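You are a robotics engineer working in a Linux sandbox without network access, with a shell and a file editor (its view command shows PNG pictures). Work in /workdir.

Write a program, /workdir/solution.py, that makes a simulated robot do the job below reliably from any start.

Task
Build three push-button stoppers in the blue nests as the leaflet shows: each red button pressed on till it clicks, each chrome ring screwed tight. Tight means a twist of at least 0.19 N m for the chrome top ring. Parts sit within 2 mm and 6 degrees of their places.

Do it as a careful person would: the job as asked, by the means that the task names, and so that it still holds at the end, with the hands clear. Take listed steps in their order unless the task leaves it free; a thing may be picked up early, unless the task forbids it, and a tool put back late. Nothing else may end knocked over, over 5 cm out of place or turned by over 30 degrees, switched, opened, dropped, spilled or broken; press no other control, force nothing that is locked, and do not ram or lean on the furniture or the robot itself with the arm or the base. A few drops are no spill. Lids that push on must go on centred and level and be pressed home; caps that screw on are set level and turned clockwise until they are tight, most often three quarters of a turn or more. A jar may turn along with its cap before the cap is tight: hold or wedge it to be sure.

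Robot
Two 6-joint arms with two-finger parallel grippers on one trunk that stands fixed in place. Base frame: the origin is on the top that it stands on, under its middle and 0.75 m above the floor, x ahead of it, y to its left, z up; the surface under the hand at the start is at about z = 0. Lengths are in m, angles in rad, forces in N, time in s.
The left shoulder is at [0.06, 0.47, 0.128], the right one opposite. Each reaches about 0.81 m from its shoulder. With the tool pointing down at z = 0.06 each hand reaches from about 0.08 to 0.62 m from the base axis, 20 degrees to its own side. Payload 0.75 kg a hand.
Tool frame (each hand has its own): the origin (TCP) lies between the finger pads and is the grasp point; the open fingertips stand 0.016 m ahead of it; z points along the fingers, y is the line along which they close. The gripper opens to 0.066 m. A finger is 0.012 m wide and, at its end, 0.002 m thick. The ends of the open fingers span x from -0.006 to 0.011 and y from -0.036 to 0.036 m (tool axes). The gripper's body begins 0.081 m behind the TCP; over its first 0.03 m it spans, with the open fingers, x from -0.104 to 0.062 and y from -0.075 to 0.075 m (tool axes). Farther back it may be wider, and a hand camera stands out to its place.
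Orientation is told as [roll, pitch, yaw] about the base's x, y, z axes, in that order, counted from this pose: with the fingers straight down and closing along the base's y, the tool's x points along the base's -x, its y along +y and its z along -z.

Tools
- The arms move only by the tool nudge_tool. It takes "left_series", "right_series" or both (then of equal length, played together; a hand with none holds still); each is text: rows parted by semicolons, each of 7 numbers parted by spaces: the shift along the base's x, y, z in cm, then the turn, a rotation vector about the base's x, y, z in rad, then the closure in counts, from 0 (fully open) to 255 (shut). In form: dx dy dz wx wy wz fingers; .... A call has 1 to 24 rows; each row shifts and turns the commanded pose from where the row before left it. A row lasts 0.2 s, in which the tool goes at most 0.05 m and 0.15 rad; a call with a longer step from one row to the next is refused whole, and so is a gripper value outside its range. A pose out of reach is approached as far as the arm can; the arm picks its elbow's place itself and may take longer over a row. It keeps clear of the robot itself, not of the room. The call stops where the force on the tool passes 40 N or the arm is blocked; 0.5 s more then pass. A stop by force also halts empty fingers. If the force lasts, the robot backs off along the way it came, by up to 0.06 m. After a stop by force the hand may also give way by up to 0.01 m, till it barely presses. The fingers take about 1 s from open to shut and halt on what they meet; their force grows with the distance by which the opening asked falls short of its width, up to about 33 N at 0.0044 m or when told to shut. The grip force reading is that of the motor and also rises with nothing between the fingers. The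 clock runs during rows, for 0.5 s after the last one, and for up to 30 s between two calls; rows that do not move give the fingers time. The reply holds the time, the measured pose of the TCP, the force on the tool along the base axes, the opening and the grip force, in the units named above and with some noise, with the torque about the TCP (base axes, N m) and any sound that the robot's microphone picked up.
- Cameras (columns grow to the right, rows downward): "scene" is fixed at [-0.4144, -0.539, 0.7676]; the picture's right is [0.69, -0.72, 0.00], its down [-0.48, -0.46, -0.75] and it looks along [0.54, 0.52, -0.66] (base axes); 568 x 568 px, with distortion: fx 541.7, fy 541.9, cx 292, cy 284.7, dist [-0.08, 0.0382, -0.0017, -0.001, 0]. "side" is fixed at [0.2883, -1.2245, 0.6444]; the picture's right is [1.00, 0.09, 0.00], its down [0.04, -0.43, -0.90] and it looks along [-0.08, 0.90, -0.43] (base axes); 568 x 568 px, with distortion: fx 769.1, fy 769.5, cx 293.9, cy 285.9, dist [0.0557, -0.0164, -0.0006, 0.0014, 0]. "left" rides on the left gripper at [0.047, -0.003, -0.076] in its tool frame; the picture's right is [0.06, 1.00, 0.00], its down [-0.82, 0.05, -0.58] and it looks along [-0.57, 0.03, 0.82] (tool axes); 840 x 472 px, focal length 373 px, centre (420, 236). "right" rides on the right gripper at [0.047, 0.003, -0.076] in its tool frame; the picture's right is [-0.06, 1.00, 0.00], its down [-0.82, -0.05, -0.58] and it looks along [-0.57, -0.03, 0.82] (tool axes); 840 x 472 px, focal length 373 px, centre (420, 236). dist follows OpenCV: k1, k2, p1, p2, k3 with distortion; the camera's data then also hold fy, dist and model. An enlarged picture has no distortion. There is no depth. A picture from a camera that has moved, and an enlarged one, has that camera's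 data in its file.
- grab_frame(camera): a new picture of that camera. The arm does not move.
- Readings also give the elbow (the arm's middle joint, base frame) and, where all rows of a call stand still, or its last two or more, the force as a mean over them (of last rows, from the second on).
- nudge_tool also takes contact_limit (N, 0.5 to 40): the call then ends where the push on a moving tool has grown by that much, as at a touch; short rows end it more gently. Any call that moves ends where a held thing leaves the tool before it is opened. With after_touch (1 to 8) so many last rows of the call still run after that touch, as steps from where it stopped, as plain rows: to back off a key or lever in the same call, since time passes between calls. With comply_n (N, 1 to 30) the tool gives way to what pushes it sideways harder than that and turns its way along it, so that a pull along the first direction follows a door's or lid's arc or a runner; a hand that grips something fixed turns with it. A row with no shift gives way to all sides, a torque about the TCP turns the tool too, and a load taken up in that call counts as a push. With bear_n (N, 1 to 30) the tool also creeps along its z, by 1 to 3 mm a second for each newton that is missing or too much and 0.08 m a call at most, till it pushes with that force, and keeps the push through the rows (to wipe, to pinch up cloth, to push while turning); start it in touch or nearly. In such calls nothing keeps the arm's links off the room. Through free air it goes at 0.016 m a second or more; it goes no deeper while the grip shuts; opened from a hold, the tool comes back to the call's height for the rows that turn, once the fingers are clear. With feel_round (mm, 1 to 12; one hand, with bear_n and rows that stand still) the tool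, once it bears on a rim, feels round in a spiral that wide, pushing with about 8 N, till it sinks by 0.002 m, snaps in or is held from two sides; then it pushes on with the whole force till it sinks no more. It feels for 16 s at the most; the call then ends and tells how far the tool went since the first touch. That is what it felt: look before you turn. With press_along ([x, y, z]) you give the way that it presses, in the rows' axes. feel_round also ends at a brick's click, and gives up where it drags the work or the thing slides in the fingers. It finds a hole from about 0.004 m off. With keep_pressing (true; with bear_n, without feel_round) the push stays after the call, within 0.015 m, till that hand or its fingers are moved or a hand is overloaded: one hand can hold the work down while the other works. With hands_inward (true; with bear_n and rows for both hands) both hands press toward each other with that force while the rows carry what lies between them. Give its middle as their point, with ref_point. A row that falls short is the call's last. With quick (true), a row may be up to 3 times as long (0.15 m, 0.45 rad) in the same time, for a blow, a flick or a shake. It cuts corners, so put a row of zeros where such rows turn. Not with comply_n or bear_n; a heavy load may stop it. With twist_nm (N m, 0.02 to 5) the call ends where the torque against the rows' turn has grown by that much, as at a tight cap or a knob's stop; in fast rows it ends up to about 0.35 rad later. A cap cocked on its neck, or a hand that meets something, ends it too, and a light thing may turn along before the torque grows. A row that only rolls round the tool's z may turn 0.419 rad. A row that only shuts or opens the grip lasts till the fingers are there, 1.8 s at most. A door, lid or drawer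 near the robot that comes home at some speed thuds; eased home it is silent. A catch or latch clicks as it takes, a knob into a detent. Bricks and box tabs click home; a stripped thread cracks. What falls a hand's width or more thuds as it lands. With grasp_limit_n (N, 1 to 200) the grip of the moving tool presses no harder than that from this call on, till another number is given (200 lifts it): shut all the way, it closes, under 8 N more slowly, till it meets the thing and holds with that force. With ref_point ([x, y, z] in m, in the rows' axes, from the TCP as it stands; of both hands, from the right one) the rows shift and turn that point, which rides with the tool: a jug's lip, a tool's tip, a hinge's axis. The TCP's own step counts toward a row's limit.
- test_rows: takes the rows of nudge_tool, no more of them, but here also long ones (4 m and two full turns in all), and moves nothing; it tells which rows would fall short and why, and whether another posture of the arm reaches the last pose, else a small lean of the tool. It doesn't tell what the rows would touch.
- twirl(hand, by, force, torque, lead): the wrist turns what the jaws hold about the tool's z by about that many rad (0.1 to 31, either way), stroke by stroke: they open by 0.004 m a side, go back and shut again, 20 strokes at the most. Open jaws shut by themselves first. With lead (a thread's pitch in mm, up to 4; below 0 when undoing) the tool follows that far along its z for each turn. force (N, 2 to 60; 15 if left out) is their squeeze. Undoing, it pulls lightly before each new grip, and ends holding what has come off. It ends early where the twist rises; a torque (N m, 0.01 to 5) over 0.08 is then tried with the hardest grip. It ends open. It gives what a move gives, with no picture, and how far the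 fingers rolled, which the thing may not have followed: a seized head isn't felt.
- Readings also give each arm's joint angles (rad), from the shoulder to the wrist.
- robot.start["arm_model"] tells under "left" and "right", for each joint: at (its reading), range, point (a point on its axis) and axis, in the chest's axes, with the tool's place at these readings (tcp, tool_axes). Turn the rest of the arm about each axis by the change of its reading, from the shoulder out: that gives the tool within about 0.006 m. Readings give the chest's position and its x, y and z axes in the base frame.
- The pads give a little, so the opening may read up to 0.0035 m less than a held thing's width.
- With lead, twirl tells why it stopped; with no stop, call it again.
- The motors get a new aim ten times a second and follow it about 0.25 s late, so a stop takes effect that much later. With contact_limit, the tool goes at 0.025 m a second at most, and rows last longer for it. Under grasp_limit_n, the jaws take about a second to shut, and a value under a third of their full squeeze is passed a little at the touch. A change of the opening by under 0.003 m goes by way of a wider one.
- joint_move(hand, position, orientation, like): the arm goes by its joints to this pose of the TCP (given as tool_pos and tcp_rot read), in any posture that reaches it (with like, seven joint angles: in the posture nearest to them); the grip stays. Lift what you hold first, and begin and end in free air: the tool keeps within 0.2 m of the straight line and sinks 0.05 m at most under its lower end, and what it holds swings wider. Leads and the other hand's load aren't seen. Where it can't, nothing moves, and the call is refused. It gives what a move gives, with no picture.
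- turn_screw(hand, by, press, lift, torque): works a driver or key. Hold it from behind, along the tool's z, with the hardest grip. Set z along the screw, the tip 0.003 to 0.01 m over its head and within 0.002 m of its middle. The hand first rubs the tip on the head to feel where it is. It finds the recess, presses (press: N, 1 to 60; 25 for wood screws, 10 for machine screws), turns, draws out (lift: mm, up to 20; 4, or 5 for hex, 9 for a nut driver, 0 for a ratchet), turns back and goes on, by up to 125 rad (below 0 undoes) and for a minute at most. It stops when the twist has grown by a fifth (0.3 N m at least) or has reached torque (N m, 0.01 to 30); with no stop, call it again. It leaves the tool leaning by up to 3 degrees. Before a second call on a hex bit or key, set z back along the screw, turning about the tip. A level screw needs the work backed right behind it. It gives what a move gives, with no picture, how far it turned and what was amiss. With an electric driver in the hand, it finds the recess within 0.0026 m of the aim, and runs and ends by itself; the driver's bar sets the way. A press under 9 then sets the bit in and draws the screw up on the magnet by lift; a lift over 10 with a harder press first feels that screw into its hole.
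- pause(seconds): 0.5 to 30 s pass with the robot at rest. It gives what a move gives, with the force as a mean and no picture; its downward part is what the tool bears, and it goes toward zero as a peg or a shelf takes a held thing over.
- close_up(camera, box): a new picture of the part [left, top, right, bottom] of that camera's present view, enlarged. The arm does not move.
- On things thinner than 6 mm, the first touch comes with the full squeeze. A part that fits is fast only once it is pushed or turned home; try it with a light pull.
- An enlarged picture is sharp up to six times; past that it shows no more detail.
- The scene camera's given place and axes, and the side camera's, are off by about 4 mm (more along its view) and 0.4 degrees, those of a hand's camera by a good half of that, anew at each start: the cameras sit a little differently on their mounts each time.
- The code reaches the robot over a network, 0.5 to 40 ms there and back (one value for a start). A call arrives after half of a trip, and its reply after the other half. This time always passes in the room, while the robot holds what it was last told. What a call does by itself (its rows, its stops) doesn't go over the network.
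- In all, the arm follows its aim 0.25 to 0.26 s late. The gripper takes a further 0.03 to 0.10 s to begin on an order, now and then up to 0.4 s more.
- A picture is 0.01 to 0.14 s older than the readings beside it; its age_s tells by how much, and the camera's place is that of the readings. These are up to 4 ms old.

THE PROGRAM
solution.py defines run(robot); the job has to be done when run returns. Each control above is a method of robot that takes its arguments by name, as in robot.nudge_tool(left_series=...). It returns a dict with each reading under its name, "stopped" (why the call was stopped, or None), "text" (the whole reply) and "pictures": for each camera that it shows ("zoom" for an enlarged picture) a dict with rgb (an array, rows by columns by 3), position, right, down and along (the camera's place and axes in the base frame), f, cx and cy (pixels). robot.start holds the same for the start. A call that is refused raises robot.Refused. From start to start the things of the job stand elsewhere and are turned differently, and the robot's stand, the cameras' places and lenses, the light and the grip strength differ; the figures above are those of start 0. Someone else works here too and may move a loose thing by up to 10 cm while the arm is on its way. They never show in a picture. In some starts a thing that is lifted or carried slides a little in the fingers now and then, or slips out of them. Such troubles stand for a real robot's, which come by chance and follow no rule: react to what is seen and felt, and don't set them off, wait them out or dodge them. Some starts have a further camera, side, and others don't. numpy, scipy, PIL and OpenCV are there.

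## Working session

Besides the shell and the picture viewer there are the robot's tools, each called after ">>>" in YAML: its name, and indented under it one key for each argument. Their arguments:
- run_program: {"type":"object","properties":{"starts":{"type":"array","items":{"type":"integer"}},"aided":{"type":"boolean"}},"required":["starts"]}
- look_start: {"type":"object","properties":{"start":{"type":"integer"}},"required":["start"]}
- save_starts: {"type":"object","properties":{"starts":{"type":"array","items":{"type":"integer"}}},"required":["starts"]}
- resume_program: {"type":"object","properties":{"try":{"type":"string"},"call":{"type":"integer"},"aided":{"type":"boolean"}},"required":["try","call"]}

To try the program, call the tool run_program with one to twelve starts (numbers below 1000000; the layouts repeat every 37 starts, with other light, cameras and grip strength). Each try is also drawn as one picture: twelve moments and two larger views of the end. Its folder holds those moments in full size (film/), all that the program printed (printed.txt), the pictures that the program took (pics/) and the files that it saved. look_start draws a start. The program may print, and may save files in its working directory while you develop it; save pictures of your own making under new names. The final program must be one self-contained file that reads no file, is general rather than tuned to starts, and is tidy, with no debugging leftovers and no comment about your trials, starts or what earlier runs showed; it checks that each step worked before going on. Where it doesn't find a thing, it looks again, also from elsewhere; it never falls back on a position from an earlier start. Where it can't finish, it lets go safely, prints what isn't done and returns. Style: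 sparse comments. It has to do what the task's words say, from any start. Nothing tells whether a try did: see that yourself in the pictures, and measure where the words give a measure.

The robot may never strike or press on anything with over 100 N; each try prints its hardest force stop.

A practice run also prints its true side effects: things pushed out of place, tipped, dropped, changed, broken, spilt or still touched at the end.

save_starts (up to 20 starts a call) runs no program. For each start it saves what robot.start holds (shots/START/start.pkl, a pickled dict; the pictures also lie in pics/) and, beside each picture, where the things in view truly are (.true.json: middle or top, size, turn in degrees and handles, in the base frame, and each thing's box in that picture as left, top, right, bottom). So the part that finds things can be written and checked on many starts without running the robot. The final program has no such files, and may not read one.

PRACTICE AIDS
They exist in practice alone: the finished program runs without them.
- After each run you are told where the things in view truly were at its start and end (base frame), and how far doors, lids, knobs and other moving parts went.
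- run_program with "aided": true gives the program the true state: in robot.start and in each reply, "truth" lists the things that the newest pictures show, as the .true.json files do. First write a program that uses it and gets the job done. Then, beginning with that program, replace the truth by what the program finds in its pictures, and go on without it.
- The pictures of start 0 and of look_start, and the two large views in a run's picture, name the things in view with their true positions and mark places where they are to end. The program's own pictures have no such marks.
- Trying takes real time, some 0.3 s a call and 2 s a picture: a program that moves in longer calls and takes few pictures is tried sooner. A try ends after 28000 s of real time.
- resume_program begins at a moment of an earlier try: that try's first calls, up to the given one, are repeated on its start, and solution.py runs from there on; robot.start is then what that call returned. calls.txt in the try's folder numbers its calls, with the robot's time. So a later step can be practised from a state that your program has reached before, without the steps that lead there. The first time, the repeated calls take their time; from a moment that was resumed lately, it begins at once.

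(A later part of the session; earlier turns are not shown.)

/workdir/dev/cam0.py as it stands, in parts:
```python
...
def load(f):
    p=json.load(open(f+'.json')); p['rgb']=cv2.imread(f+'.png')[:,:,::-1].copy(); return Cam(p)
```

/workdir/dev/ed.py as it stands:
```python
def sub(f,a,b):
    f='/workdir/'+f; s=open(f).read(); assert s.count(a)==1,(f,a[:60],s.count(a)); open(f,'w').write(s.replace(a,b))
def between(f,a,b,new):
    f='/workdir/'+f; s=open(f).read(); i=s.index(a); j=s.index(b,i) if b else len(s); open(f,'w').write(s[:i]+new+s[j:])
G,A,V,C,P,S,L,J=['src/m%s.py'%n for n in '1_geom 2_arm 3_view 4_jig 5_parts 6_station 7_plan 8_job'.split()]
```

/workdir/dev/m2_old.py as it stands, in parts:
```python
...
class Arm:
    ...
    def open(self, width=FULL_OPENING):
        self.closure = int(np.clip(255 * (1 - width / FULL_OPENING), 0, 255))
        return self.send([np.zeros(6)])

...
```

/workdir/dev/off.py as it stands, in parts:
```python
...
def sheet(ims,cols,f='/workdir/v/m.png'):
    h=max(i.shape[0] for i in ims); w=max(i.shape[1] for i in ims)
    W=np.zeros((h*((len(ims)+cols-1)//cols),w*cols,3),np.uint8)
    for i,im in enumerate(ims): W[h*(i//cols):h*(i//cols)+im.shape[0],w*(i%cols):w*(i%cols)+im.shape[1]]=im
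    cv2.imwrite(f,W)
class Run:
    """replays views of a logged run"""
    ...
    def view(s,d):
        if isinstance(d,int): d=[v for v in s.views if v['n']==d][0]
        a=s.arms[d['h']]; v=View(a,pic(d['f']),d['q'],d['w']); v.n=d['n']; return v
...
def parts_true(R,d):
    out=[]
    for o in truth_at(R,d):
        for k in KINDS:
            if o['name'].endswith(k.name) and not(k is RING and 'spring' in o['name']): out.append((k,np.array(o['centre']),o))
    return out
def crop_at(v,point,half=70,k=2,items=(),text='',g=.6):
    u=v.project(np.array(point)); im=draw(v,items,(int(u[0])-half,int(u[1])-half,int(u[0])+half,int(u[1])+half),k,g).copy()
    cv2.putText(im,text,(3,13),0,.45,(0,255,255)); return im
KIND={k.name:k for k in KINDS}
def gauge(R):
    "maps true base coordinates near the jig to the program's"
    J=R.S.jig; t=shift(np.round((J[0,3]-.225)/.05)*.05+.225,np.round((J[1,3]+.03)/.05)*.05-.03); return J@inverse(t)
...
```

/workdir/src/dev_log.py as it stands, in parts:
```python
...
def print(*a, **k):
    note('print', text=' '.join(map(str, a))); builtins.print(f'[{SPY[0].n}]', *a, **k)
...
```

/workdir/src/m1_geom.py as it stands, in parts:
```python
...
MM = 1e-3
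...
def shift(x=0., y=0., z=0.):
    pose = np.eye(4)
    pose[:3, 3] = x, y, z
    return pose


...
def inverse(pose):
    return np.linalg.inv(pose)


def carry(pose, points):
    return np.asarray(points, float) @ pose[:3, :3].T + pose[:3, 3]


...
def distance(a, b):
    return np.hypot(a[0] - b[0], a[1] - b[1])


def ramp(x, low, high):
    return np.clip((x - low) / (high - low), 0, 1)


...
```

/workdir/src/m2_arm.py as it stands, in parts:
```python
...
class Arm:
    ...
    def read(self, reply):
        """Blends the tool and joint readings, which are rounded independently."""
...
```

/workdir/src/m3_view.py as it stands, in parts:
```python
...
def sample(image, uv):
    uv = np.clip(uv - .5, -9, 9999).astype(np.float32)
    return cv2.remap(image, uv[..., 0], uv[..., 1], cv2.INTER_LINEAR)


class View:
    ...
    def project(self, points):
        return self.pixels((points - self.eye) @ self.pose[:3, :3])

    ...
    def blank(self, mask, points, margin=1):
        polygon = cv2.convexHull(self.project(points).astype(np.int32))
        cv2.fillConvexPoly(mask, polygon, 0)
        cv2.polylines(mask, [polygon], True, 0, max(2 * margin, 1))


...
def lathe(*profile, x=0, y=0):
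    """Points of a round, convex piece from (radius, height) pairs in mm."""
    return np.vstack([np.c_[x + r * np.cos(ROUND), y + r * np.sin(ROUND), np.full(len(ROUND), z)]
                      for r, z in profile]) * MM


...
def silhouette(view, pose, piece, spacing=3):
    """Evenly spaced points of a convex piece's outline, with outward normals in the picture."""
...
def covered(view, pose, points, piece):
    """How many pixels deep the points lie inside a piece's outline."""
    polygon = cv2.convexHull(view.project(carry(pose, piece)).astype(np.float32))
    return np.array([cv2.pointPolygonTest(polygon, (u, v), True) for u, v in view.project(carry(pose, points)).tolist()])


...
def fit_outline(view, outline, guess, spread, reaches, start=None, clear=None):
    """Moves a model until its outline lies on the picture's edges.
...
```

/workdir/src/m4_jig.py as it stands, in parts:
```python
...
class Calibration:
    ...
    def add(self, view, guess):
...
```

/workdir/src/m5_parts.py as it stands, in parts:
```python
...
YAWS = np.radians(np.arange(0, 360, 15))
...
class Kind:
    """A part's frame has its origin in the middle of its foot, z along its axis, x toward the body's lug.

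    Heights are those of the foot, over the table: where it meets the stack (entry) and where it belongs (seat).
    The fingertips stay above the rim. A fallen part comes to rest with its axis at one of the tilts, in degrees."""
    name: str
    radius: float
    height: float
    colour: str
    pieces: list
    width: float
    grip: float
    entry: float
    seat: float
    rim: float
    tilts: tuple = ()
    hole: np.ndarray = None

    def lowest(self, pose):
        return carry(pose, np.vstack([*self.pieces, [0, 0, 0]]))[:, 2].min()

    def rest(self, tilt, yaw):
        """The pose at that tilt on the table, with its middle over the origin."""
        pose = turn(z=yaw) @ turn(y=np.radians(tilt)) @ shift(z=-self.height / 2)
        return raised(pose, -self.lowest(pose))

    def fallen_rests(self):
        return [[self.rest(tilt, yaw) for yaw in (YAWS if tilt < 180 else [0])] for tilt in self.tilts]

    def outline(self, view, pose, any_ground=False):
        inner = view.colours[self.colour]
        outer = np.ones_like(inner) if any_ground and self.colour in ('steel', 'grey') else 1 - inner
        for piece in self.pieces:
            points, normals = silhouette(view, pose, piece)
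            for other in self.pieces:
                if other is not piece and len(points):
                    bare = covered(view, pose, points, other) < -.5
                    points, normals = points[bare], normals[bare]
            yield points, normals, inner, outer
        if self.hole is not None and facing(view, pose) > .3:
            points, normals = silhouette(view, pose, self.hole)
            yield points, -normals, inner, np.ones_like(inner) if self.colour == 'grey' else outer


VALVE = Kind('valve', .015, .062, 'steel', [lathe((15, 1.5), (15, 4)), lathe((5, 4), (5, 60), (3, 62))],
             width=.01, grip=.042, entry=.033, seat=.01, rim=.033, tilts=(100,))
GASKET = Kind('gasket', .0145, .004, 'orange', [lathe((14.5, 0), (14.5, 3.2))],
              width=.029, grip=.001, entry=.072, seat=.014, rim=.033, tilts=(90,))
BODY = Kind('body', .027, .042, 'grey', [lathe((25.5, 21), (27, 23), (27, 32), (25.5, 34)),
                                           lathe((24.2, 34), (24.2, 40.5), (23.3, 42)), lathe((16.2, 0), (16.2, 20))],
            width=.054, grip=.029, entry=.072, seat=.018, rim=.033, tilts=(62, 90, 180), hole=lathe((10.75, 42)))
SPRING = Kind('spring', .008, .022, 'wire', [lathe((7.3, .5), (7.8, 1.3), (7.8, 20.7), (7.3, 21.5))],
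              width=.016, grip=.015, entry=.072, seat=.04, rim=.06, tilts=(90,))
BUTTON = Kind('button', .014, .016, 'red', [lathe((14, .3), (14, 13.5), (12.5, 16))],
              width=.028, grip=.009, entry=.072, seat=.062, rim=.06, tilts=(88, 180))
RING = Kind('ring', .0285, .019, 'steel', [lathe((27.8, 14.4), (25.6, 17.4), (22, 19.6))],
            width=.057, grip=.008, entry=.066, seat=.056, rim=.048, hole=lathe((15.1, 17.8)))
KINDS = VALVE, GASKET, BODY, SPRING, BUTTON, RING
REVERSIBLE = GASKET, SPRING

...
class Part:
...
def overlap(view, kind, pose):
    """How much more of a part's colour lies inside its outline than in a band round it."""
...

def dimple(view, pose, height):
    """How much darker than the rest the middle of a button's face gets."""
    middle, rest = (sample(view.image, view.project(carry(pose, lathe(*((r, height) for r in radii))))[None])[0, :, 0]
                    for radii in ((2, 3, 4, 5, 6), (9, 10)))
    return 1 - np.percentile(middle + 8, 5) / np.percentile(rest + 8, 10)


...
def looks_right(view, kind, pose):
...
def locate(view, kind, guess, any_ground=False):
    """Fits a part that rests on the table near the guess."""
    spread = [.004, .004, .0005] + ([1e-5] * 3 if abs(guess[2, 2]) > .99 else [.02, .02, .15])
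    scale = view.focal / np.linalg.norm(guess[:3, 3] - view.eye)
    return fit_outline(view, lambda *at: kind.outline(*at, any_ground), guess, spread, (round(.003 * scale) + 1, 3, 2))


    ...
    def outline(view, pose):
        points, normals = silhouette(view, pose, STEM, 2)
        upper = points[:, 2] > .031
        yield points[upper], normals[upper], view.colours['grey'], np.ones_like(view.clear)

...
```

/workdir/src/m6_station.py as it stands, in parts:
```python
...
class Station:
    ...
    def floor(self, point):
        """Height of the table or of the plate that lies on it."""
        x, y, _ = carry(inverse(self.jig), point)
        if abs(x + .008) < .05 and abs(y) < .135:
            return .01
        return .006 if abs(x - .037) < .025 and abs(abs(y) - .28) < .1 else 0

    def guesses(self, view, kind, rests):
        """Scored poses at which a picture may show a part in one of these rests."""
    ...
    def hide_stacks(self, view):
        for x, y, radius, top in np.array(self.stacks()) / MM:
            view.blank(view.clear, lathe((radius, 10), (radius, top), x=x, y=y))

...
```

View /workdir/v/m.png

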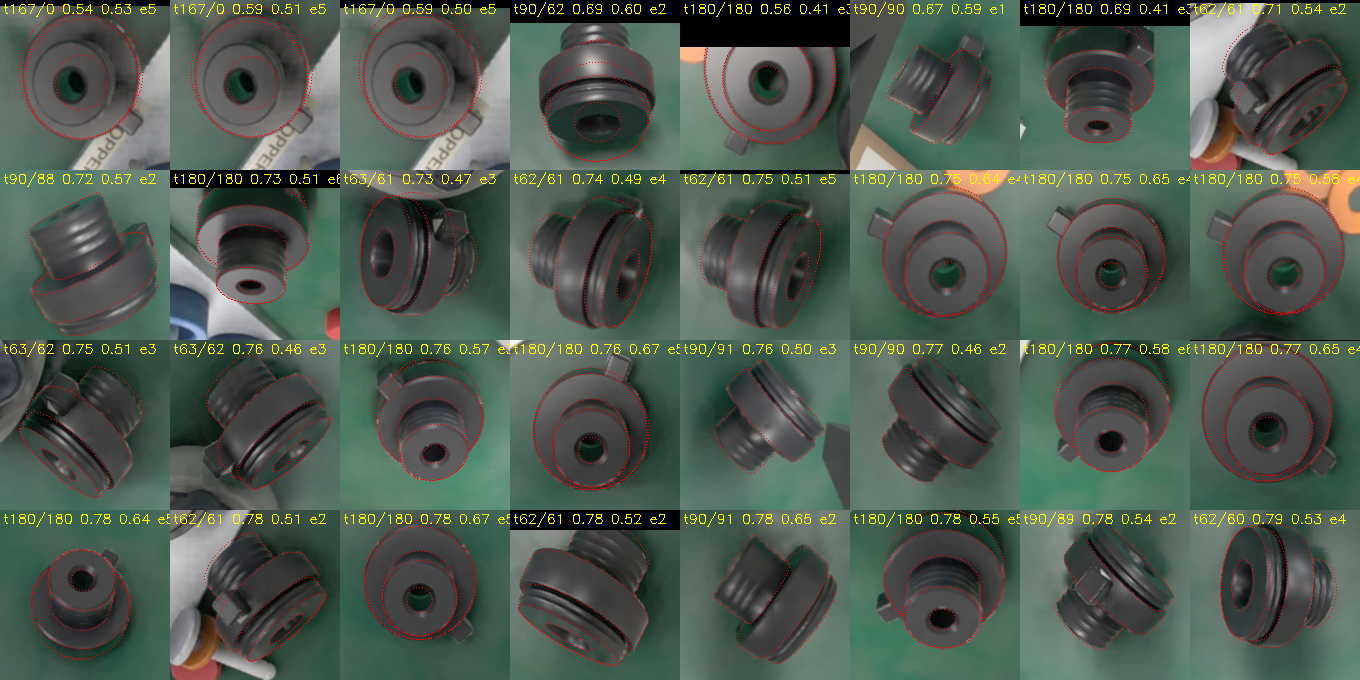

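```bash
cd /workdir; for k in valve gasket button ring spring; do echo -n "$k: "; python3 dev/g9.py $k 3; python3 - <<EOF
import cv2; im=cv2.imread('/workdir/v/m.png'); cv2.imwrite('/workdir/v/k_$k.png',im[:170])
EOF
done; python3 - <<'EOF'
import cv2,numpy as np
ims=[cv2.imread(f'/workdir/v/k_{k}.png') for k in 'valve gasket button ring spring'.split()]
cv2.imwrite('/workdir/v/m.png',np.vstack(ims))
EOF
```

```text
valve: right 57 of 59 scores [49.8 74.5 94.6 98.1] wrong [0.77, 0.65] time 0.2867169420597917
gasket: right 8 of 26 scores [90.4 93.2 97.8 99.4] wrong [1.0, 0.99, 1.0, 0.98, 0.97, 0.96, 0.88, 0.83, 0.75, 0.88, 0.88, 0.98, 0.63, 0.83, 0.89, 0.88, 0.7, 0.76] time 0.13718517010028547
button: right 11 of 26 scores [ 89.9  95.9 100.  100. ] wrong [1.0, 1.0, 1.0, 1.0, 1.0, 1.0, 1.0, 1.0, 1.0, 0.99, 0.97, 0.94, 0.99, 1.0, 1.0] time 0.17555601780231184
ring: right 3 of 6 scores [80.8 80.9 81.3 84.2] wrong [0.75, 0.96, 0.83] time 0.39238500595092773
spring: right 33 of 38 scores [49.3 64.2 73.7 92.5] wrong [0.62, 0.63, 0.65, 0.66, 0.75] time 0.16133434521524528
```

View /workdir/v/m.png

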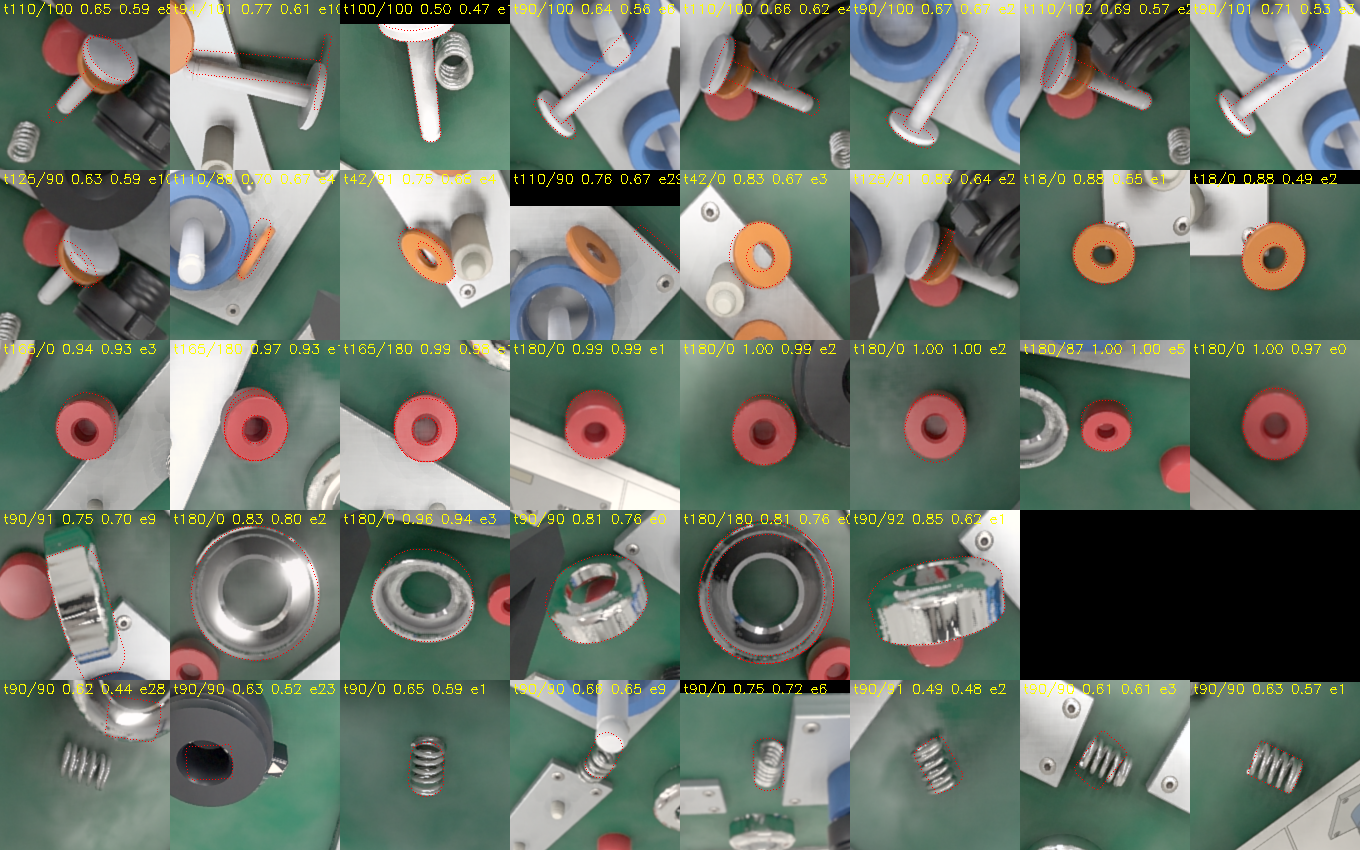

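```bash
cd /workdir; python3 - <<'EOF'
exec(open('/workdir/dev/ed.py').read())
sub(P,'''    The fingertips stay above the rim. A fallen part comes to rest with its axis at one of the tilts, in degrees."""''',
'''    The fingertips stay above the rim. A fallen part rests with its axis near one of the tilts, in degrees.
    Circles are further edges on its top or foot, as (radius, height) in mm."""''')
sub(P,'''    hole: np.ndarray = None
''','''    circles: tuple = ()
    hole: np.ndarray = None
''')
between(P,"    def fallen_rests(self):","    def outline(self",'''    def rests(self, tilt):
        return [self.rest(tilt, yaw) for yaw in (YAWS if tilt % 180 else [0])]

''')
sub(P,'''np.ones_like(inner) if self.colour == 'grey' else outer
''','''np.ones_like(inner) if self.colour == 'grey' else outer

    def edges(self, view, pose):
        """Like the outline, but whatever the colours, and with the edges where the part shows against itself."""
        eye, anything = carry(inverse(pose), view.eye)[2], np.ones_like(view.clear)
        circles = [lathe((radius, z)) for radius, z in self.circles if (eye - z * MM) * np.sign(z * MM - self.height / 2) > .03]

        def depth(piece):
            return max(piece[:, 2].min() - eye, eye - piece[:, 2].max())

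        for line in self.pieces + circles:
            points, normals = silhouette(view, pose, line)
            for piece in self.pieces:
                if depth(piece) < depth(line) - .001 and len(points):
                    bare = covered(view, pose, points, piece) < -.5
                    points, normals = points[bare], normals[bare]
            yield points, normals, anything, anything
''')
sub(P,"rim=.033, tilts=(100,))","rim=.033, tilts=(100, 87), circles=((15, 0),))")
sub(P,"rim=.033, tilts=(90,))\nBODY","rim=.033, tilts=(90, 65, 42, 20), circles=((6.5, 3.5), (6.5, 0)))\nBODY")
sub(P,"rim=.033, tilts=(62, 90, 180), hole=lathe((10.75, 42)))","rim=.033, tilts=(90, 62, 180, 166),\n            circles=((10.75, 42), (23.3, 42), (5.5, 0), (16, 0)), hole=lathe((10.75, 42)))")
sub(P,"tilts=(88, 180))","tilts=(88, 180), circles=((6, 0), (14, 0)))")
sub(P,'''def dimple(view''','''def contrast(view, kind, pose, moves=np.zeros((1, 3)), blur=1):
    """How much of a part's edges, after each of some moves, lies along edges in the picture."""
    light = cv2.GaussianBlur(np.log(view.image + 12), (0, 0), blur)
    points, normals = (np.vstack(column)[::blur] for column in list(zip(*kind.edges(view, pose)))[:2])
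    uv = view.project(carry(pose, points) + moves[:, None])
    across, along = (np.linalg.norm(sample(light, uv + step) - sample(light, uv - step), axis=2)
                     for step in (1.5 * blur * normals, 1.5 * blur * normals[:, ::-1] * [1, -1]))
    return (ramp(across - along, .02, .15) * sample(view.clear, uv)).mean(1)


def dimple(view''')
EOF
cat > dev/g10.py <<'EOF'
# candidates of the overhead search with several measures -> dev/cands.pkl
exec(open('/workdir/dev/g3.py').read().split('def work')[0])
GRID=np.array([[x,y,0] for x in range(-22,23,2) for y in range(-22,23,2)])*MM
def inside(view,kind,pose):
    outside=np.ones_like(view.clear)
    for piece in kind.pieces: view.blank(outside,carry(pose,piece),0)
    return ((1-outside)*view.colours[kind.colour]*view.clear).sum()/max((1-outside).sum(),1)
def cands(S,view,kind,at):
    C=[]; S.hide_stacks(view)
    floors={S.floor(at+[x,y,0]) for x in (-.02,0,.02) for y in (-.02,0,.02)}
    for tilt in (0,*kind.tilts):
        for rest in kind.rests(tilt):
            for fl in floors:
                g=shift(at[0],at[1],fl)@rest; s=contrast(view,kind,g,GRID,2); C.append((s.max(),tilt,shift(*GRID[s.argmax()])@g))
    if kind is SPRING: C=[(overlap(view,kind,g),90,g) for _,g in S.guesses(view,kind,kind.rests(90)) if distance(g[:,3],at)<.04]+[(9,0,g) for s,t,g in C if t==0]
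    C.sort(key=lambda c:-c[0]); out=[]
    for s,tilt,g in C[:10]:
        spread=[.003,.003,.001]+([1e-5]*3 if abs(g[2,2])>.99 else [.08,.08,.15])
        f=locate(view,kind,g) if kind is SPRING else fit_outline(view,kind.edges,g,spread,(5,3,2,2)); p=f.pose
        out.append(dict(pose=p,con=contrast(view,kind,p)[0],ov=overlap(view,kind,p),ins=inside(view,kind,p),sup=f.support,ok=looks_right(view,kind,p),floor=kind.lowest(p),fl=S.floor(Part(kind,p).middle)))
    return out
def work(job):
    name,items=job; R=Run(name); out=[]
    for o in items:
        v=R.view(o['n']); R.S.fitted[:]=o['fitted']; rng=np.random.default_rng(o['n'])
        out.append((o,cands(R.S,v,KIND[o['kind']],o['c']+(rng.uniform(-.008,.008,3) if o['cls']!='ghost' else 0))))
    return out
if __name__=='__main__':
    F=pickle.load(open('/workdir/dev/fallen.pkl','rb')); U={}; jobs={}
    for o in F:
        if o['over'] and o['r']>.15 and o['kind']!='ring': U.setdefault(o['key'],[]).append(dict(o,cls='fallen'))
    items=[o for u in U.values() for o in u[:2]]
    for name in [os.path.basename(d) for d in sorted(glob.glob('/workdir/runs/02[01]_start*'))]:
        R=Run(name); G=gauge(R); seen=set(); V={d['i']:d for d in R.views}; cur=None; fitted=[0]*3; pick=None
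        for i,l in enumerate(R.log):
            if l[:2]==('note','fit'): fitted=l[2]['state']['fitted']; cur=None; pick=l[2]
            if l[:2]==('note','examine'): cur=l[2]
            elif i in V:
                d=V[i]
                if cur and cur['kind']!='ring':
                    key=(cur['kind'],*np.round(cur['at'][:2]/.02))
                    if key not in seen and not any(kk.name==cur['kind'] and distance(carry(G,c),cur['at'])<.045 and (c[2]<.038 or o.get('tilt',0)>5) for kk,c,o in parts_true(R,d)):
                        seen.add(key); items.append(dict(run=name,n=d['n'],kind=cur['kind'],c=cur['at'],fitted=list(fitted),cls='ghost',tilt=-1))
                elif pick and 'sight>' in d['tags'] and pick['kind']!='ring' and name[:3]=='021':
                    T=[(c,o) for kk,c,o in parts_true(R,d) if kk.name==pick['kind'] and distance(carry(G,c),pick['at'])<.012 and o.get('tilt',0)%180<3 and c[2]<.033 and (kk in REVERSIBLE or o.get('tilt',0)<3)]
                    if T: items.append(dict(run=name,n=d['n'],kind=pick['kind'],c=carry(G,T[0][0]),fitted=list(fitted),cls='standing',tilt=0))
                    pick=None
                cur=None
    for o in items: jobs.setdefault(o['run'],[]).append(o)
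    print(len(items)); pickle.dump(sum(Pool(2).map(work,list(jobs.items()),1),[]),open('/workdir/dev/cands.pkl','wb'))
EOF
time python3 dev/g10.py
```

```text
339
real	4m1.438s
user	7m43.004s
sys	0m2.650s
```

```bash
cd /workdir; cat > dev/g11.py <<'EOF'
exec(open('/workdir/dev/off.py').read())
D=pickle.load(open('/workdir/dev/cands.pkl','rb')); tl=lambda p: np.degrees(np.arccos(p[2,2].clip(-1,1)))
def rate(k,c):
    if not c['ok']: return 0
    if k is SPRING: return c['ov']-.3*max(.65-c['sup'],.1)
    return eval(sys.argv[1])
for k in KINDS[:5]:
    rows={'fallen':[],'standing':[],'ghost':[]}; wrong=[]
    for o,C in D:
        if o['kind']!=k.name: continue
        c=max(C,key=lambda c:rate(k,c),default=None); s=rate(k,c) if c else 0
        if o['cls']=='ghost': rows['ghost'].append(s); continue
        t=tl(c['pose']); dt=abs(t-o['tilt'])
        if k in REVERSIBLE: dt=min(dt,abs(180-t-o['tilt']))
        e=distance(Part(k,c['pose']).middle,o['c'])*1e3
        if dt<13 and e<7: rows[o['cls']].append(s)
        else: wrong.append(f"{o['run'][1:3]}_{o['run'][9:]}:{o['n']} {o['tilt']}/{t:.0f} e{e:.0f} s{s:.2f}")
    print(k.name,*[f"{n} {len(v)} {np.round(np.percentile(v,[0,10,50,90,100])*100).astype(int).tolist() if v else ''}" for n,v in rows.items()],'\n   wrong:',' | '.join(wrong))
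EOF
python3 dev/g11.py "c['con']*ramp(c['ins'],.2,.7)"; echo; python3 dev/g11.py "(c['con']*ramp(c['ins'],.2,.7)*3+c['ov'])/4"
```

```text
valve fallen 44 [46, 81, 96, 99, 99] standing 33 [75, 85, 90, 96, 98] ghost 8 [0, 16, 46, 59, 62] 
   wrong: 20_2:310 90/80 e24 s0.56 | 20_6:583 110/108 e8 s0.72
gasket fallen 13 [87, 93, 98, 100, 100] standing 1 [100, 100, 100, 100, 100] ghost 0  
   wrong: 19_14:283 14/0 e1 s1.00 | 19_14:285 14/0 e1 s0.98 | 20_6:583 125/63 e14 s0.12 | 20_6:715 125/91 e2 s0.50 | 21_44:230 110/95 e3 s0.93
body fallen 51 [0, 63, 80, 85, 89] standing 36 [76, 78, 85, 89, 91] ghost 12 [0, 0, 36, 81, 83] 
   wrong: 19_14:254 180/172 e10 s0.86 | 19_16:337 180/173 e8 s0.84 | 20_4:833 90/64 e2 s0.51 | 20_7:459 180/173 e10 s0.79 | 21_46:396 0/162 e7 s0.58
spring fallen 25 [54, 57, 67, 75, 78] standing 26 [51, 70, 76, 92, 94] ghost 38 [-35, -23, 23, 47, 57] 
   wrong: 19_19:259 90/0 e5 s0.30 | 19_5:237 90/0 e26 s-0.19 | 20_18:149 90/90 e11 s0.49 | 21_40:567 0/90 e42 s0.74
button fallen 12 [94, 98, 100, 100, 100] standing 16 [99, 100, 100, 100, 100] ghost 1 [100, 100, 100, 100, 100] 
   wrong: 19_0:195 180/78 e2 s1.00 | 19_14:449 180/85 e5 s1.00 | 19_19:332 180/82 e1 s1.00 | 19_3:407 180/81 e1 s1.00 | 19_5:309 165/180 e1 s0.98 | 19_5:311 165/180 e1 s0.97 | 20_10:910 180/77 e5 s1.00

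valve fallen 44 [43, 77, 93, 96, 97] standing 33 [79, 87, 91, 95, 96] ghost 8 [0, 15, 45, 57, 59] 
   wrong: 20_2:310 90/80 e24 s0.53 | 20_6:583 110/108 e8 s0.70
gasket fallen 13 [84, 91, 93, 94, 94] standing 1 [95, 95, 95, 95, 95] ghost 0  
   wrong: 19_14:283 14/0 e1 s0.96 | 19_14:285 14/0 e1 s0.94 | 20_6:583 125/63 e14 s0.14 | 20_6:715 125/91 e2 s0.43 | 21_44:230 110/95 e3 s0.82
body fallen 53 [0, 64, 77, 84, 85] standing 36 [75, 79, 85, 87, 90] ghost 12 [0, 0, 33, 79, 82] 
   wrong: 20_4:833 90/64 e2 s0.48 | 20_7:459 180/180 e8 s0.76 | 21_46:396 0/162 e7 s0.60
spring fallen 25 [54, 57, 67, 75, 78] standing 26 [51, 70, 76, 92, 94] ghost 38 [-35, -23, 23, 47, 57] 
   wrong: 19_19:259 90/0 e5 s0.30 | 19_5:237 90/0 e26 s-0.19 | 20_18:149 90/90 e11 s0.49 | 21_40:567 0/90 e42 s0.74
button fallen 13 [92, 95, 97, 99, 99] standing 16 [98, 99, 99, 99, 100] ghost 1 [99, 99, 99, 99, 99] 
   wrong: 19_0:195 180/78 e2 s0.96 | 19_14:449 180/85 e5 s0.96 | 19_19:332 180/79 e1 s0.97 | 19_5:309 165/180 e1 s0.95 | 19_5:311 165/180 e1 s0.96 | 20_10:910 180/77 e5 s0.97
```

```bash
cd /workdir; python3 dev/g11.py "(c['con']+c['sup'])/2*ramp(c['ins'],.2,.7)+.04*standing(c['pose'])*(abs(c['pose'][2,2])>.9999)"; cat > dev/g12.py <<'EOF'
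exec(open('/workdir/dev/g11.py').read().split('for k in KINDS')[0])
ims=[]
for o,C in D:
    k=KIND[o['kind']]; c=max(C,key=lambda c:rate(k,c),default=None); s=rate(k,c) if c else 0
    if c is None: continue
    if o['cls']=='ghost' and s>.5 or o['cls']=='fallen' and s<.6 and k is not SPRING or (o['run'],o['n']) in (('021_start40',567),('021_start46',396)):
        R=Run(o['run']); v=R.view(o['n']); ims.append(crop_at(v,o['c'],85,1,[(k.edges,c['pose'],(0,0,255))],text=f"{o['run'][1:3]}_{o['run'][9:]}:{o['n']} {o['tilt']}/{tl(c['pose']):.0f} {s:.2f}"))
sheet(ims,8)
EOF
python3 dev/g12.py "(c['con']+c['sup'])/2*ramp(c['ins'],.2,.7)"
```

```text
valve fallen 44 [43, 80, 93, 96, 98] standing 33 [82, 91, 96, 100, 102] ghost 8 [0, 16, 50, 58, 61] 
   wrong: 20_2:310 90/80 e24 s0.50 | 20_6:583 110/108 e8 s0.62
gasket fallen 13 [84, 85, 90, 99, 99] standing 1 [97, 97, 97, 97, 97] ghost 0  
   wrong: 19_14:283 14/0 e1 s0.84 | 19_14:285 14/0 e1 s0.83 | 20_6:583 125/63 e14 s0.11 | 20_6:715 125/91 e2 s0.41 | 21_44:230 110/95 e3 s0.85
body fallen 52 [0, 60, 75, 81, 84] standing 36 [76, 79, 83, 88, 90] ghost 12 [0, 0, 32, 67, 76] 
   wrong: 20_4:833 90/64 e2 s0.39 | 20_7:459 180/180 e8 s0.73 | 20_7:533 180/0 e7 s0.67 | 21_46:396 0/180 e12 s0.50
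spring fallen 25 [54, 57, 67, 75, 78] standing 26 [51, 70, 76, 92, 94] ghost 38 [-35, -23, 23, 47, 57] 
   wrong: 19_19:259 90/0 e5 s0.30 | 19_5:237 90/0 e26 s-0.19 | 20_18:149 90/90 e11 s0.49 | 21_40:567 0/90 e42 s0.74
button fallen 16 [92, 93, 95, 100, 100] standing 16 [86, 91, 102, 104, 104] ghost 1 [103, 103, 103, 103, 103] 
   wrong: 19_14:449 180/85 e5 s0.92 | 19_5:309 165/180 e0 s0.88 | 19_5:311 165/180 e1 s0.82
```

View /workdir/v/m.png

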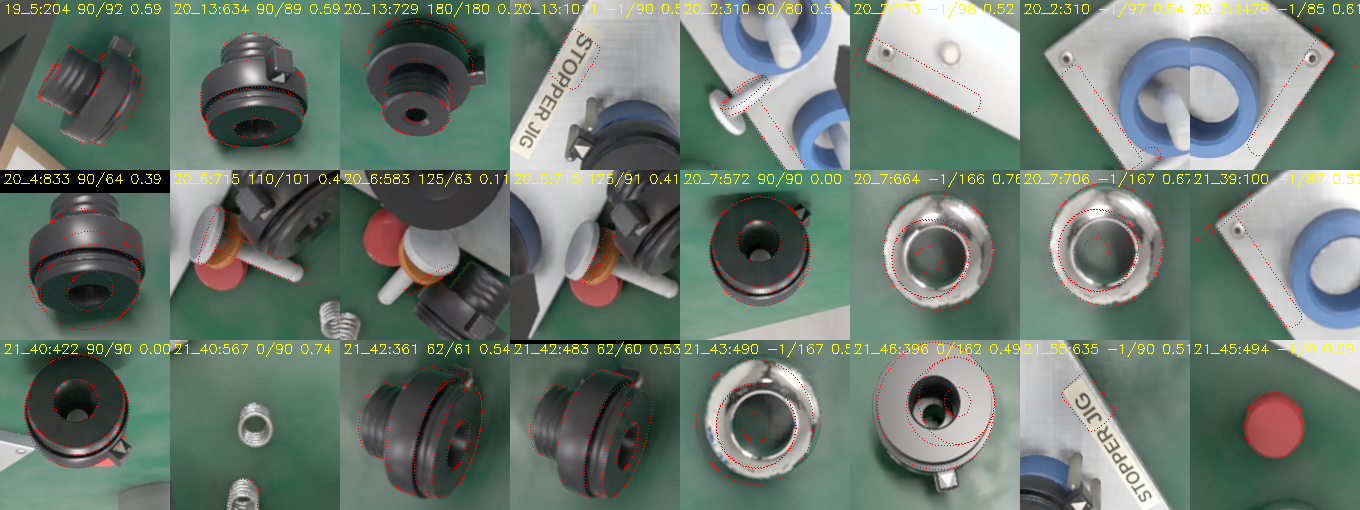

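```bash
cd /workdir && ls && ls src dev keep && wc -l src/*.py && cat dev/build.sh
```

```text
dev
keep
pics
runs
shots
solution.py
src
start0
v
dev:
a1.py
a2.py
a3.py
a4.py
b1.py
base0.py
build.sh
c1.py
c2.py
cam0.py
cands.pkl
d1.py
d2.py
d3.py
d4.py
d5.py
dim.py
e1.py
ed.py
err1.py
err2.py
f1.py
f2.py
f3.py
f4.py
f5.py
f6.py
f7.py
f8.py
f9.py
fallen.pkl
fing.py
g1.py
g10.py
g11.py
g12.py
g2.py
g3.py
g4.py
g5.py
g6.py
g7.py
g8.py
g9.py
geo1.py
h1.py
h2.py
h3.py
holds.pkl
ih.py
j1.py
jig0.py
jigfit.pkl
k0.py
kin.py
lg.py
m1.py
m2.py
m2_old.py
m3.py
m4.py
m5.py
m6.py
m7.py
m8.py
mont.py
n1.py
n2.py
n3.py
n4.py
n5.py
n6.py
n7.py
n8.py
n9.py
notes_.py
obs.py
off.py
p1.py
p2.py
p3.py
p4.py
p5.py
pl.py
pl2.py
rc.py
rs.py
s1.py
st.py
tq.py
tq2.py
tq3.py
up.py

keep:
src_019
src_020
v018.py

src:
dev_drop.py
dev_fault.py
dev_log.py
dev_state.py
m1_geom.py
m2_arm.py
m3_view.py
m4_jig.py
m5_parts.py
m6_station.py
m7_plan.py
m8_job.py
t_asm.py
t_data.py
t_drop.py
t_pos.py
t_step.py
t_tight.py
    18 src/dev_drop.py
    22 src/dev_fault.py
    72 src/dev_log.py
    18 src/dev_state.py
   114 src/m1_geom.py
   144 src/m2_arm.py
   168 src/m3_view.py
   118 src/m4_jig.py
   292 src/m5_parts.py
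   310 src/m6_station.py
   199 src/m7_plan.py
   423 src/m8_job.py
   142 src/t_asm.py
    20 src/t_data.py
    36 src/t_drop.py
    26 src/t_pos.py
    21 src/t_step.py
    33 src/t_tight.py
  2176 total
#!/bin/bash
# build.sh [extra files...] -> solution.py
cd /workdir; cat src/m[0-9]*.py "$@" > solution.py || exit 1; python3 -c "import ast;ast.parse(open('solution.py').read())"; wc -l solution.py
```

```bash
cd /workdir && cat src/m1_geom.py src/m2_arm.py
```

```text
"""Builds three push-button stoppers in the blue nests, in the order of the leaflet."""
from dataclasses import dataclass, replace
from itertools import product

import cv2
import numpy as np
from scipy.optimize import least_squares
from scipy.spatial.transform import Rotation

MM = 1e-3


class Failed(Exception):
    """A step did not work out."""


class Jammed(Failed):
    """A part does not go into its nest."""


# ---------------------------------------------------------------- geometry

def shift(x=0., y=0., z=0.):
    pose = np.eye(4)
    pose[:3, 3] = x, y, z
    return pose


def turn(x=0., y=0., z=0.):
    pose = np.eye(4)
    pose[:3, :3] = cv2.Rodrigues(np.array([x, y, z], float))[0]
    return pose


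def inverse(pose):
    return np.linalg.inv(pose)


def carry(pose, points):
    return np.asarray(points, float) @ pose[:3, :3].T + pose[:3, 3]


def step_between(a, b):
    """Shift and rotation vector, in base axes, that take pose a to pose b."""
    return np.r_[b[:3, 3] - a[:3, 3], Rotation.from_matrix(b[:3, :3] @ a[:3, :3].T).as_rotvec()]


def stepped(pose, step):
    out = pose.copy()
    out[:3, :3] = turn(*step[3:])[:3, :3] @ pose[:3, :3]
    out[:3, 3] += step[:3]
    return out


def raised(pose, height):
    return shift(z=height) @ pose


def tool_pose(position, yaw=0., lean=0.):
    """Fingers down; a positive lean points them away from the camera's side."""
    return shift(*position) @ turn(z=yaw) @ turn(y=np.pi - lean)


def heading(vector):
    return np.arctan2(vector[1], vector[0])


def wrapped(angle):
    return (angle + np.pi) % (2 * np.pi) - np.pi


def distance(a, b):
    return np.hypot(a[0] - b[0], a[1] - b[1])


def ramp(x, low, high):
    return np.clip((x - low) / (high - low), 0, 1)


# ---------------------------------------------------------------- kinematics

SHOULDER = {'left': np.array([.06, .47, .128]), 'right': np.array([.06, -.47, .128])}
JOINT_SIGN = {'left': np.array([-1, 1, 1, -1, 1, -1]), 'right': np.ones(6)}
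LINKS = np.array([[0, 0, 0], [.05955, 0, .3], [0, 0, .2], [0, 0, .1], [0, 0, .1048], [0, 0, .095]])
JOINT_AXIS = (2, 1, 1, 2, 1, 2)
JOINT_LOW = np.array([-2.9, -1.7, .5, -2.9, -1.7, -2.93])
JOINT_HIGH = np.array([2.9, 1.15, 2.95, 2.9, 2.1, 2.93])


def forward(hand, q, jacobian=False):
    pose, columns = shift(*SHOULDER[hand]), []
    for angle, axis, link in zip(q, JOINT_AXIS, LINKS):
        columns.append(np.r_[pose[:3, 3], pose[:3, axis]])
        pose = pose @ turn(*np.eye(3)[axis] * angle) @ shift(*link)
    if not jacobian:
        return pose
    points, axes = np.hsplit(np.array(columns), 2)
    return pose, np.r_[np.cross(axes, pose[:3, 3] - points).T, axes.T]


def joints_for(hand, pose):
    """Elbow-up solution, or None if the wrist is out of reach."""
    upper, fore = np.linalg.norm(LINKS[1]), LINKS[2, 2] + LINKS[3, 2]
    crook = np.arctan2(LINKS[1, 0], LINKS[1, 2])
    x, y, z = carry(pose, -LINKS[4] - LINKS[5]) - SHOULDER[hand]
    cosine = (x * x + y * y + z * z - upper ** 2 - fore ** 2) / (2 * upper * fore)
    if abs(cosine) > 1:
        return None
    bend = np.arccos(cosine)
    waist = np.arctan2(y, x)
    shoulder = np.arctan2(np.hypot(x, y), z) - np.arctan2(fore * np.sin(bend), upper + fore * cosine) - crook
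    wrist = (turn(z=waist) @ turn(y=shoulder + bend + crook)).T @ pose
    return np.array([waist, shoulder, bend + crook, np.arctan2(wrist[1, 2], wrist[0, 2]),
                     np.arccos(np.clip(wrist[2, 2], -1, 1)), np.arctan2(wrist[2, 1], -wrist[2, 0])])


# ---------------------------------------------------------------- arms

FULL_OPENING = .066
FINGER_TINT = np.array([1.025, 1.02, .955])
FELT = np.array([0, 1, 1, 0, 1, 0], bool)


def joint_lag(q, slack):
    """How far the command leads each joint; slack runs from -1 to 1 across the band in which friction holds it."""
    droop = np.interp(q[1], [-.45, 0, .2, .6], [-.010, -.014, -.022, -.029])
    friction = np.array([.0025, np.clip(.015 + .011 * q[1], .010, .023), .0075, .003, .0045, .003])
    return np.array([0, droop, -.004, 0, 0, 0]) + slack * friction


class Arm:
    def __init__(self, robot, name):
        self.robot, self.name = robot, name
        self.offset, self.base = np.zeros(6), np.zeros(3)
        self.slack = np.zeros(6)
        self.closure, self.sounds = 0, ''
        self.read(robot.start)
        picture = robot.start['pictures'][name]
        self.mount = self.stated_mount = inverse(forward(name, self.q)) @ camera_pose(picture)
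        grey = np.median(np.r_[picture['rgb'][260:300, 20:120], picture['rgb'][262:290, 720:820]], axis=(0, 1)) + 1
        self.white_balance = grey.mean() / grey * FINGER_TINT

    def read(self, reply):
        """Blends the tool and joint readings, which are rounded independently."""
        value = lambda key: np.array(reply[f'{self.name}_{key}'])
        q = value('joint angles')[[0, 1, 3, 4, 5, 6]] * JOINT_SIGN[self.name]
        told = shift(*value('tool_pos'))
        told[:3, :3] = Rotation.from_euler('xyz', value('tcp_rot')).as_matrix() @ np.diag([-1, 1, -1])
        pose, jacobian = forward(self.name, q, True)
        weight = np.array([7, 7, 7, 1, 1, 1])
        self.q = q + np.linalg.lstsq(np.r_[jacobian * weight[:, None], np.eye(6)],
                                     np.r_[step_between(pose, told) * weight, np.zeros(6)], rcond=None)[0]
        self.width, self.twist = float(value('grip_width')), -value('ft_torque') @ pose[:3, 2]
        self.sounds += str(reply.get('heard', ''))
        self.force = np.array(reply.get(f'{self.name}_mean force', value('contact_force')))
        torques = -jacobian.T @ np.r_[self.force, value('ft_torque') + np.cross(self.force, .2 * pose[:3, 2])]
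        self.effort = (torques + [0, .57, .1, 0, 0, 0]) / [.16, 1.63 + 1.21 * q[1], 1.5, .06, .29, .02]
        return reply

    def pose_at(self, q):
        return shift(*self.base) @ forward(self.name, q + self.offset)

    @property
    def pose(self):
        return self.pose_at(self.q)

    def solve(self, pose):
        q = joints_for(self.name, shift(*-self.base) @ pose)
        if q is None or (q - self.offset < JOINT_LOW).any() or (q - self.offset > JOINT_HIGH).any():
            return None
        return q - self.offset

    def text(self, steps):
        return ';'.join(' '.join(f'{v:.5f}' for v in np.r_[step[:3] * 100, step[3:]]) + f' {self.closure}'
                        for step in steps)

    def send(self, steps, **options):
        before = self.q
        for first in range(0, len(steps), 24):
            series = {f'{self.name}_series': self.text(steps[first:first + 24])}
            try:
                reply = self.read(self.robot.nudge_tool(**series, **options))
            except self.robot.Refused as refusal:
                raise Failed(f'a move was refused: {refusal}') from None
            if reply['stopped']:
                break
        sliding = ((self.q - before) * np.sign(self.effort) > .0015) & (abs(self.effort) > .55)
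        self.slack = np.where(FELT, np.clip(self.effort * np.where(sliding, 2, 1.1), -1, 1), self.slack)
        return reply

    def command(self, q, slack):
        return forward(self.name, q + joint_lag(q, slack))

    def follow(self, path, rest=2, **options):
        """Plays a path of joint angles, leading each joint by its droop and friction."""
        here, aims = self.q, [self.command(self.q, self.slack)]
        for q in path:
            slack = np.where(abs(q - here) > .001, np.sign(q - here), self.slack)
            if len(aims) == 1 and abs(slack - self.slack)[1:3].max() > .4:
                aims.append(self.command(here, slack))
            aims.append(self.command(q, slack))
            here, self.slack = q, slack
        steps = []
        for a, b in zip(aims, aims[1:]):
            step = step_between(a, b)
            count = int(max(np.linalg.norm(step[:3]) / .048, np.linalg.norm(step[3:]) / .145)) + 1
            steps += [step / count] * count
        return self.send(steps + [np.zeros(6)] * rest, **options)

    def line(self, start, goal, stride):
        step = step_between(start, goal)
        count = int(max(np.linalg.norm(step[:3]) / stride, np.linalg.norm(step[3:]) / .12)) + 1
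        path = [self.solve(stepped(start, step * (k + 1) / count)) for k in range(count)]
        if any(q is None for q in path):
            raise Failed(f'the {self.name} arm cannot reach that far')
        return path

    def move(self, goal, stride=.02, rest=2, **options):
        return self.follow(self.line(self.pose, goal, stride), rest, **options)

    def steer(self, goal, point, **options):
        """One short, exact step that takes a point riding with the tool to where the goal pose puts it.

        Turning rows and reversing joints are less exact, so small errors of either sort are left alone."""
        before, pose = self.q, self.pose
        if np.linalg.norm(step_between(pose, goal)[3:]) < .014:
            goal = shift(*(carry(goal, point) - carry(pose, point)) * [.9, .9, 1]) @ pose
        target = self.line(pose, goal, 1)[-1]
        slack = np.where(abs(target - before) > np.array([1.2, 5, 6, 4, 8, 4]) * 1e-3, np.sign(target - before), self.slack)
        step = step_between(self.command(before, self.slack), self.command(target, slack))
        if np.linalg.norm(step[:3]) > .045 or np.linalg.norm(step[3:]) > .1:
            return self.move(goal, **options)
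        if np.linalg.norm(step[3:]) < .011:
            step[3:] = 0
        reply = self.send([step, np.zeros(6), np.zeros(6)], **options)
        crept = np.clip(slack + (target - self.q) / (joint_lag(target, 1) - joint_lag(target, 0)), -1, 1)
        self.slack = np.where(FELT, self.slack, np.where(abs(self.q - before) > .001, np.sign(self.q - before), crept))
        return reply

    def can_reach(self, goal):
        """Asks the robot, which also knows where the arm would meet its own body."""
        if self.solve(goal) is None:
            return False
        step = step_between(forward(self.name, self.q), forward(self.name, self.solve(goal)))
        reply = self.robot.test_rows(**{f'{self.name}_series': self.text([step])})
        return f'{self.name} hand would fall short' not in reply

    def set_opening(self, width):
        self.closure = int(np.clip(255 * (1 - width / FULL_OPENING), 0, 255))

    def grip(self, width, **options):
        self.set_opening(width)
        return self.send([np.zeros(6)], **options)

    def look(self):
        picture = self.robot.grab_frame(camera=self.name)['pictures'][self.name]
        q = joints_for(self.name, camera_pose(picture) @ inverse(self.stated_mount))
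        return View(self, picture, self.q if q is None else q, self.width)
```

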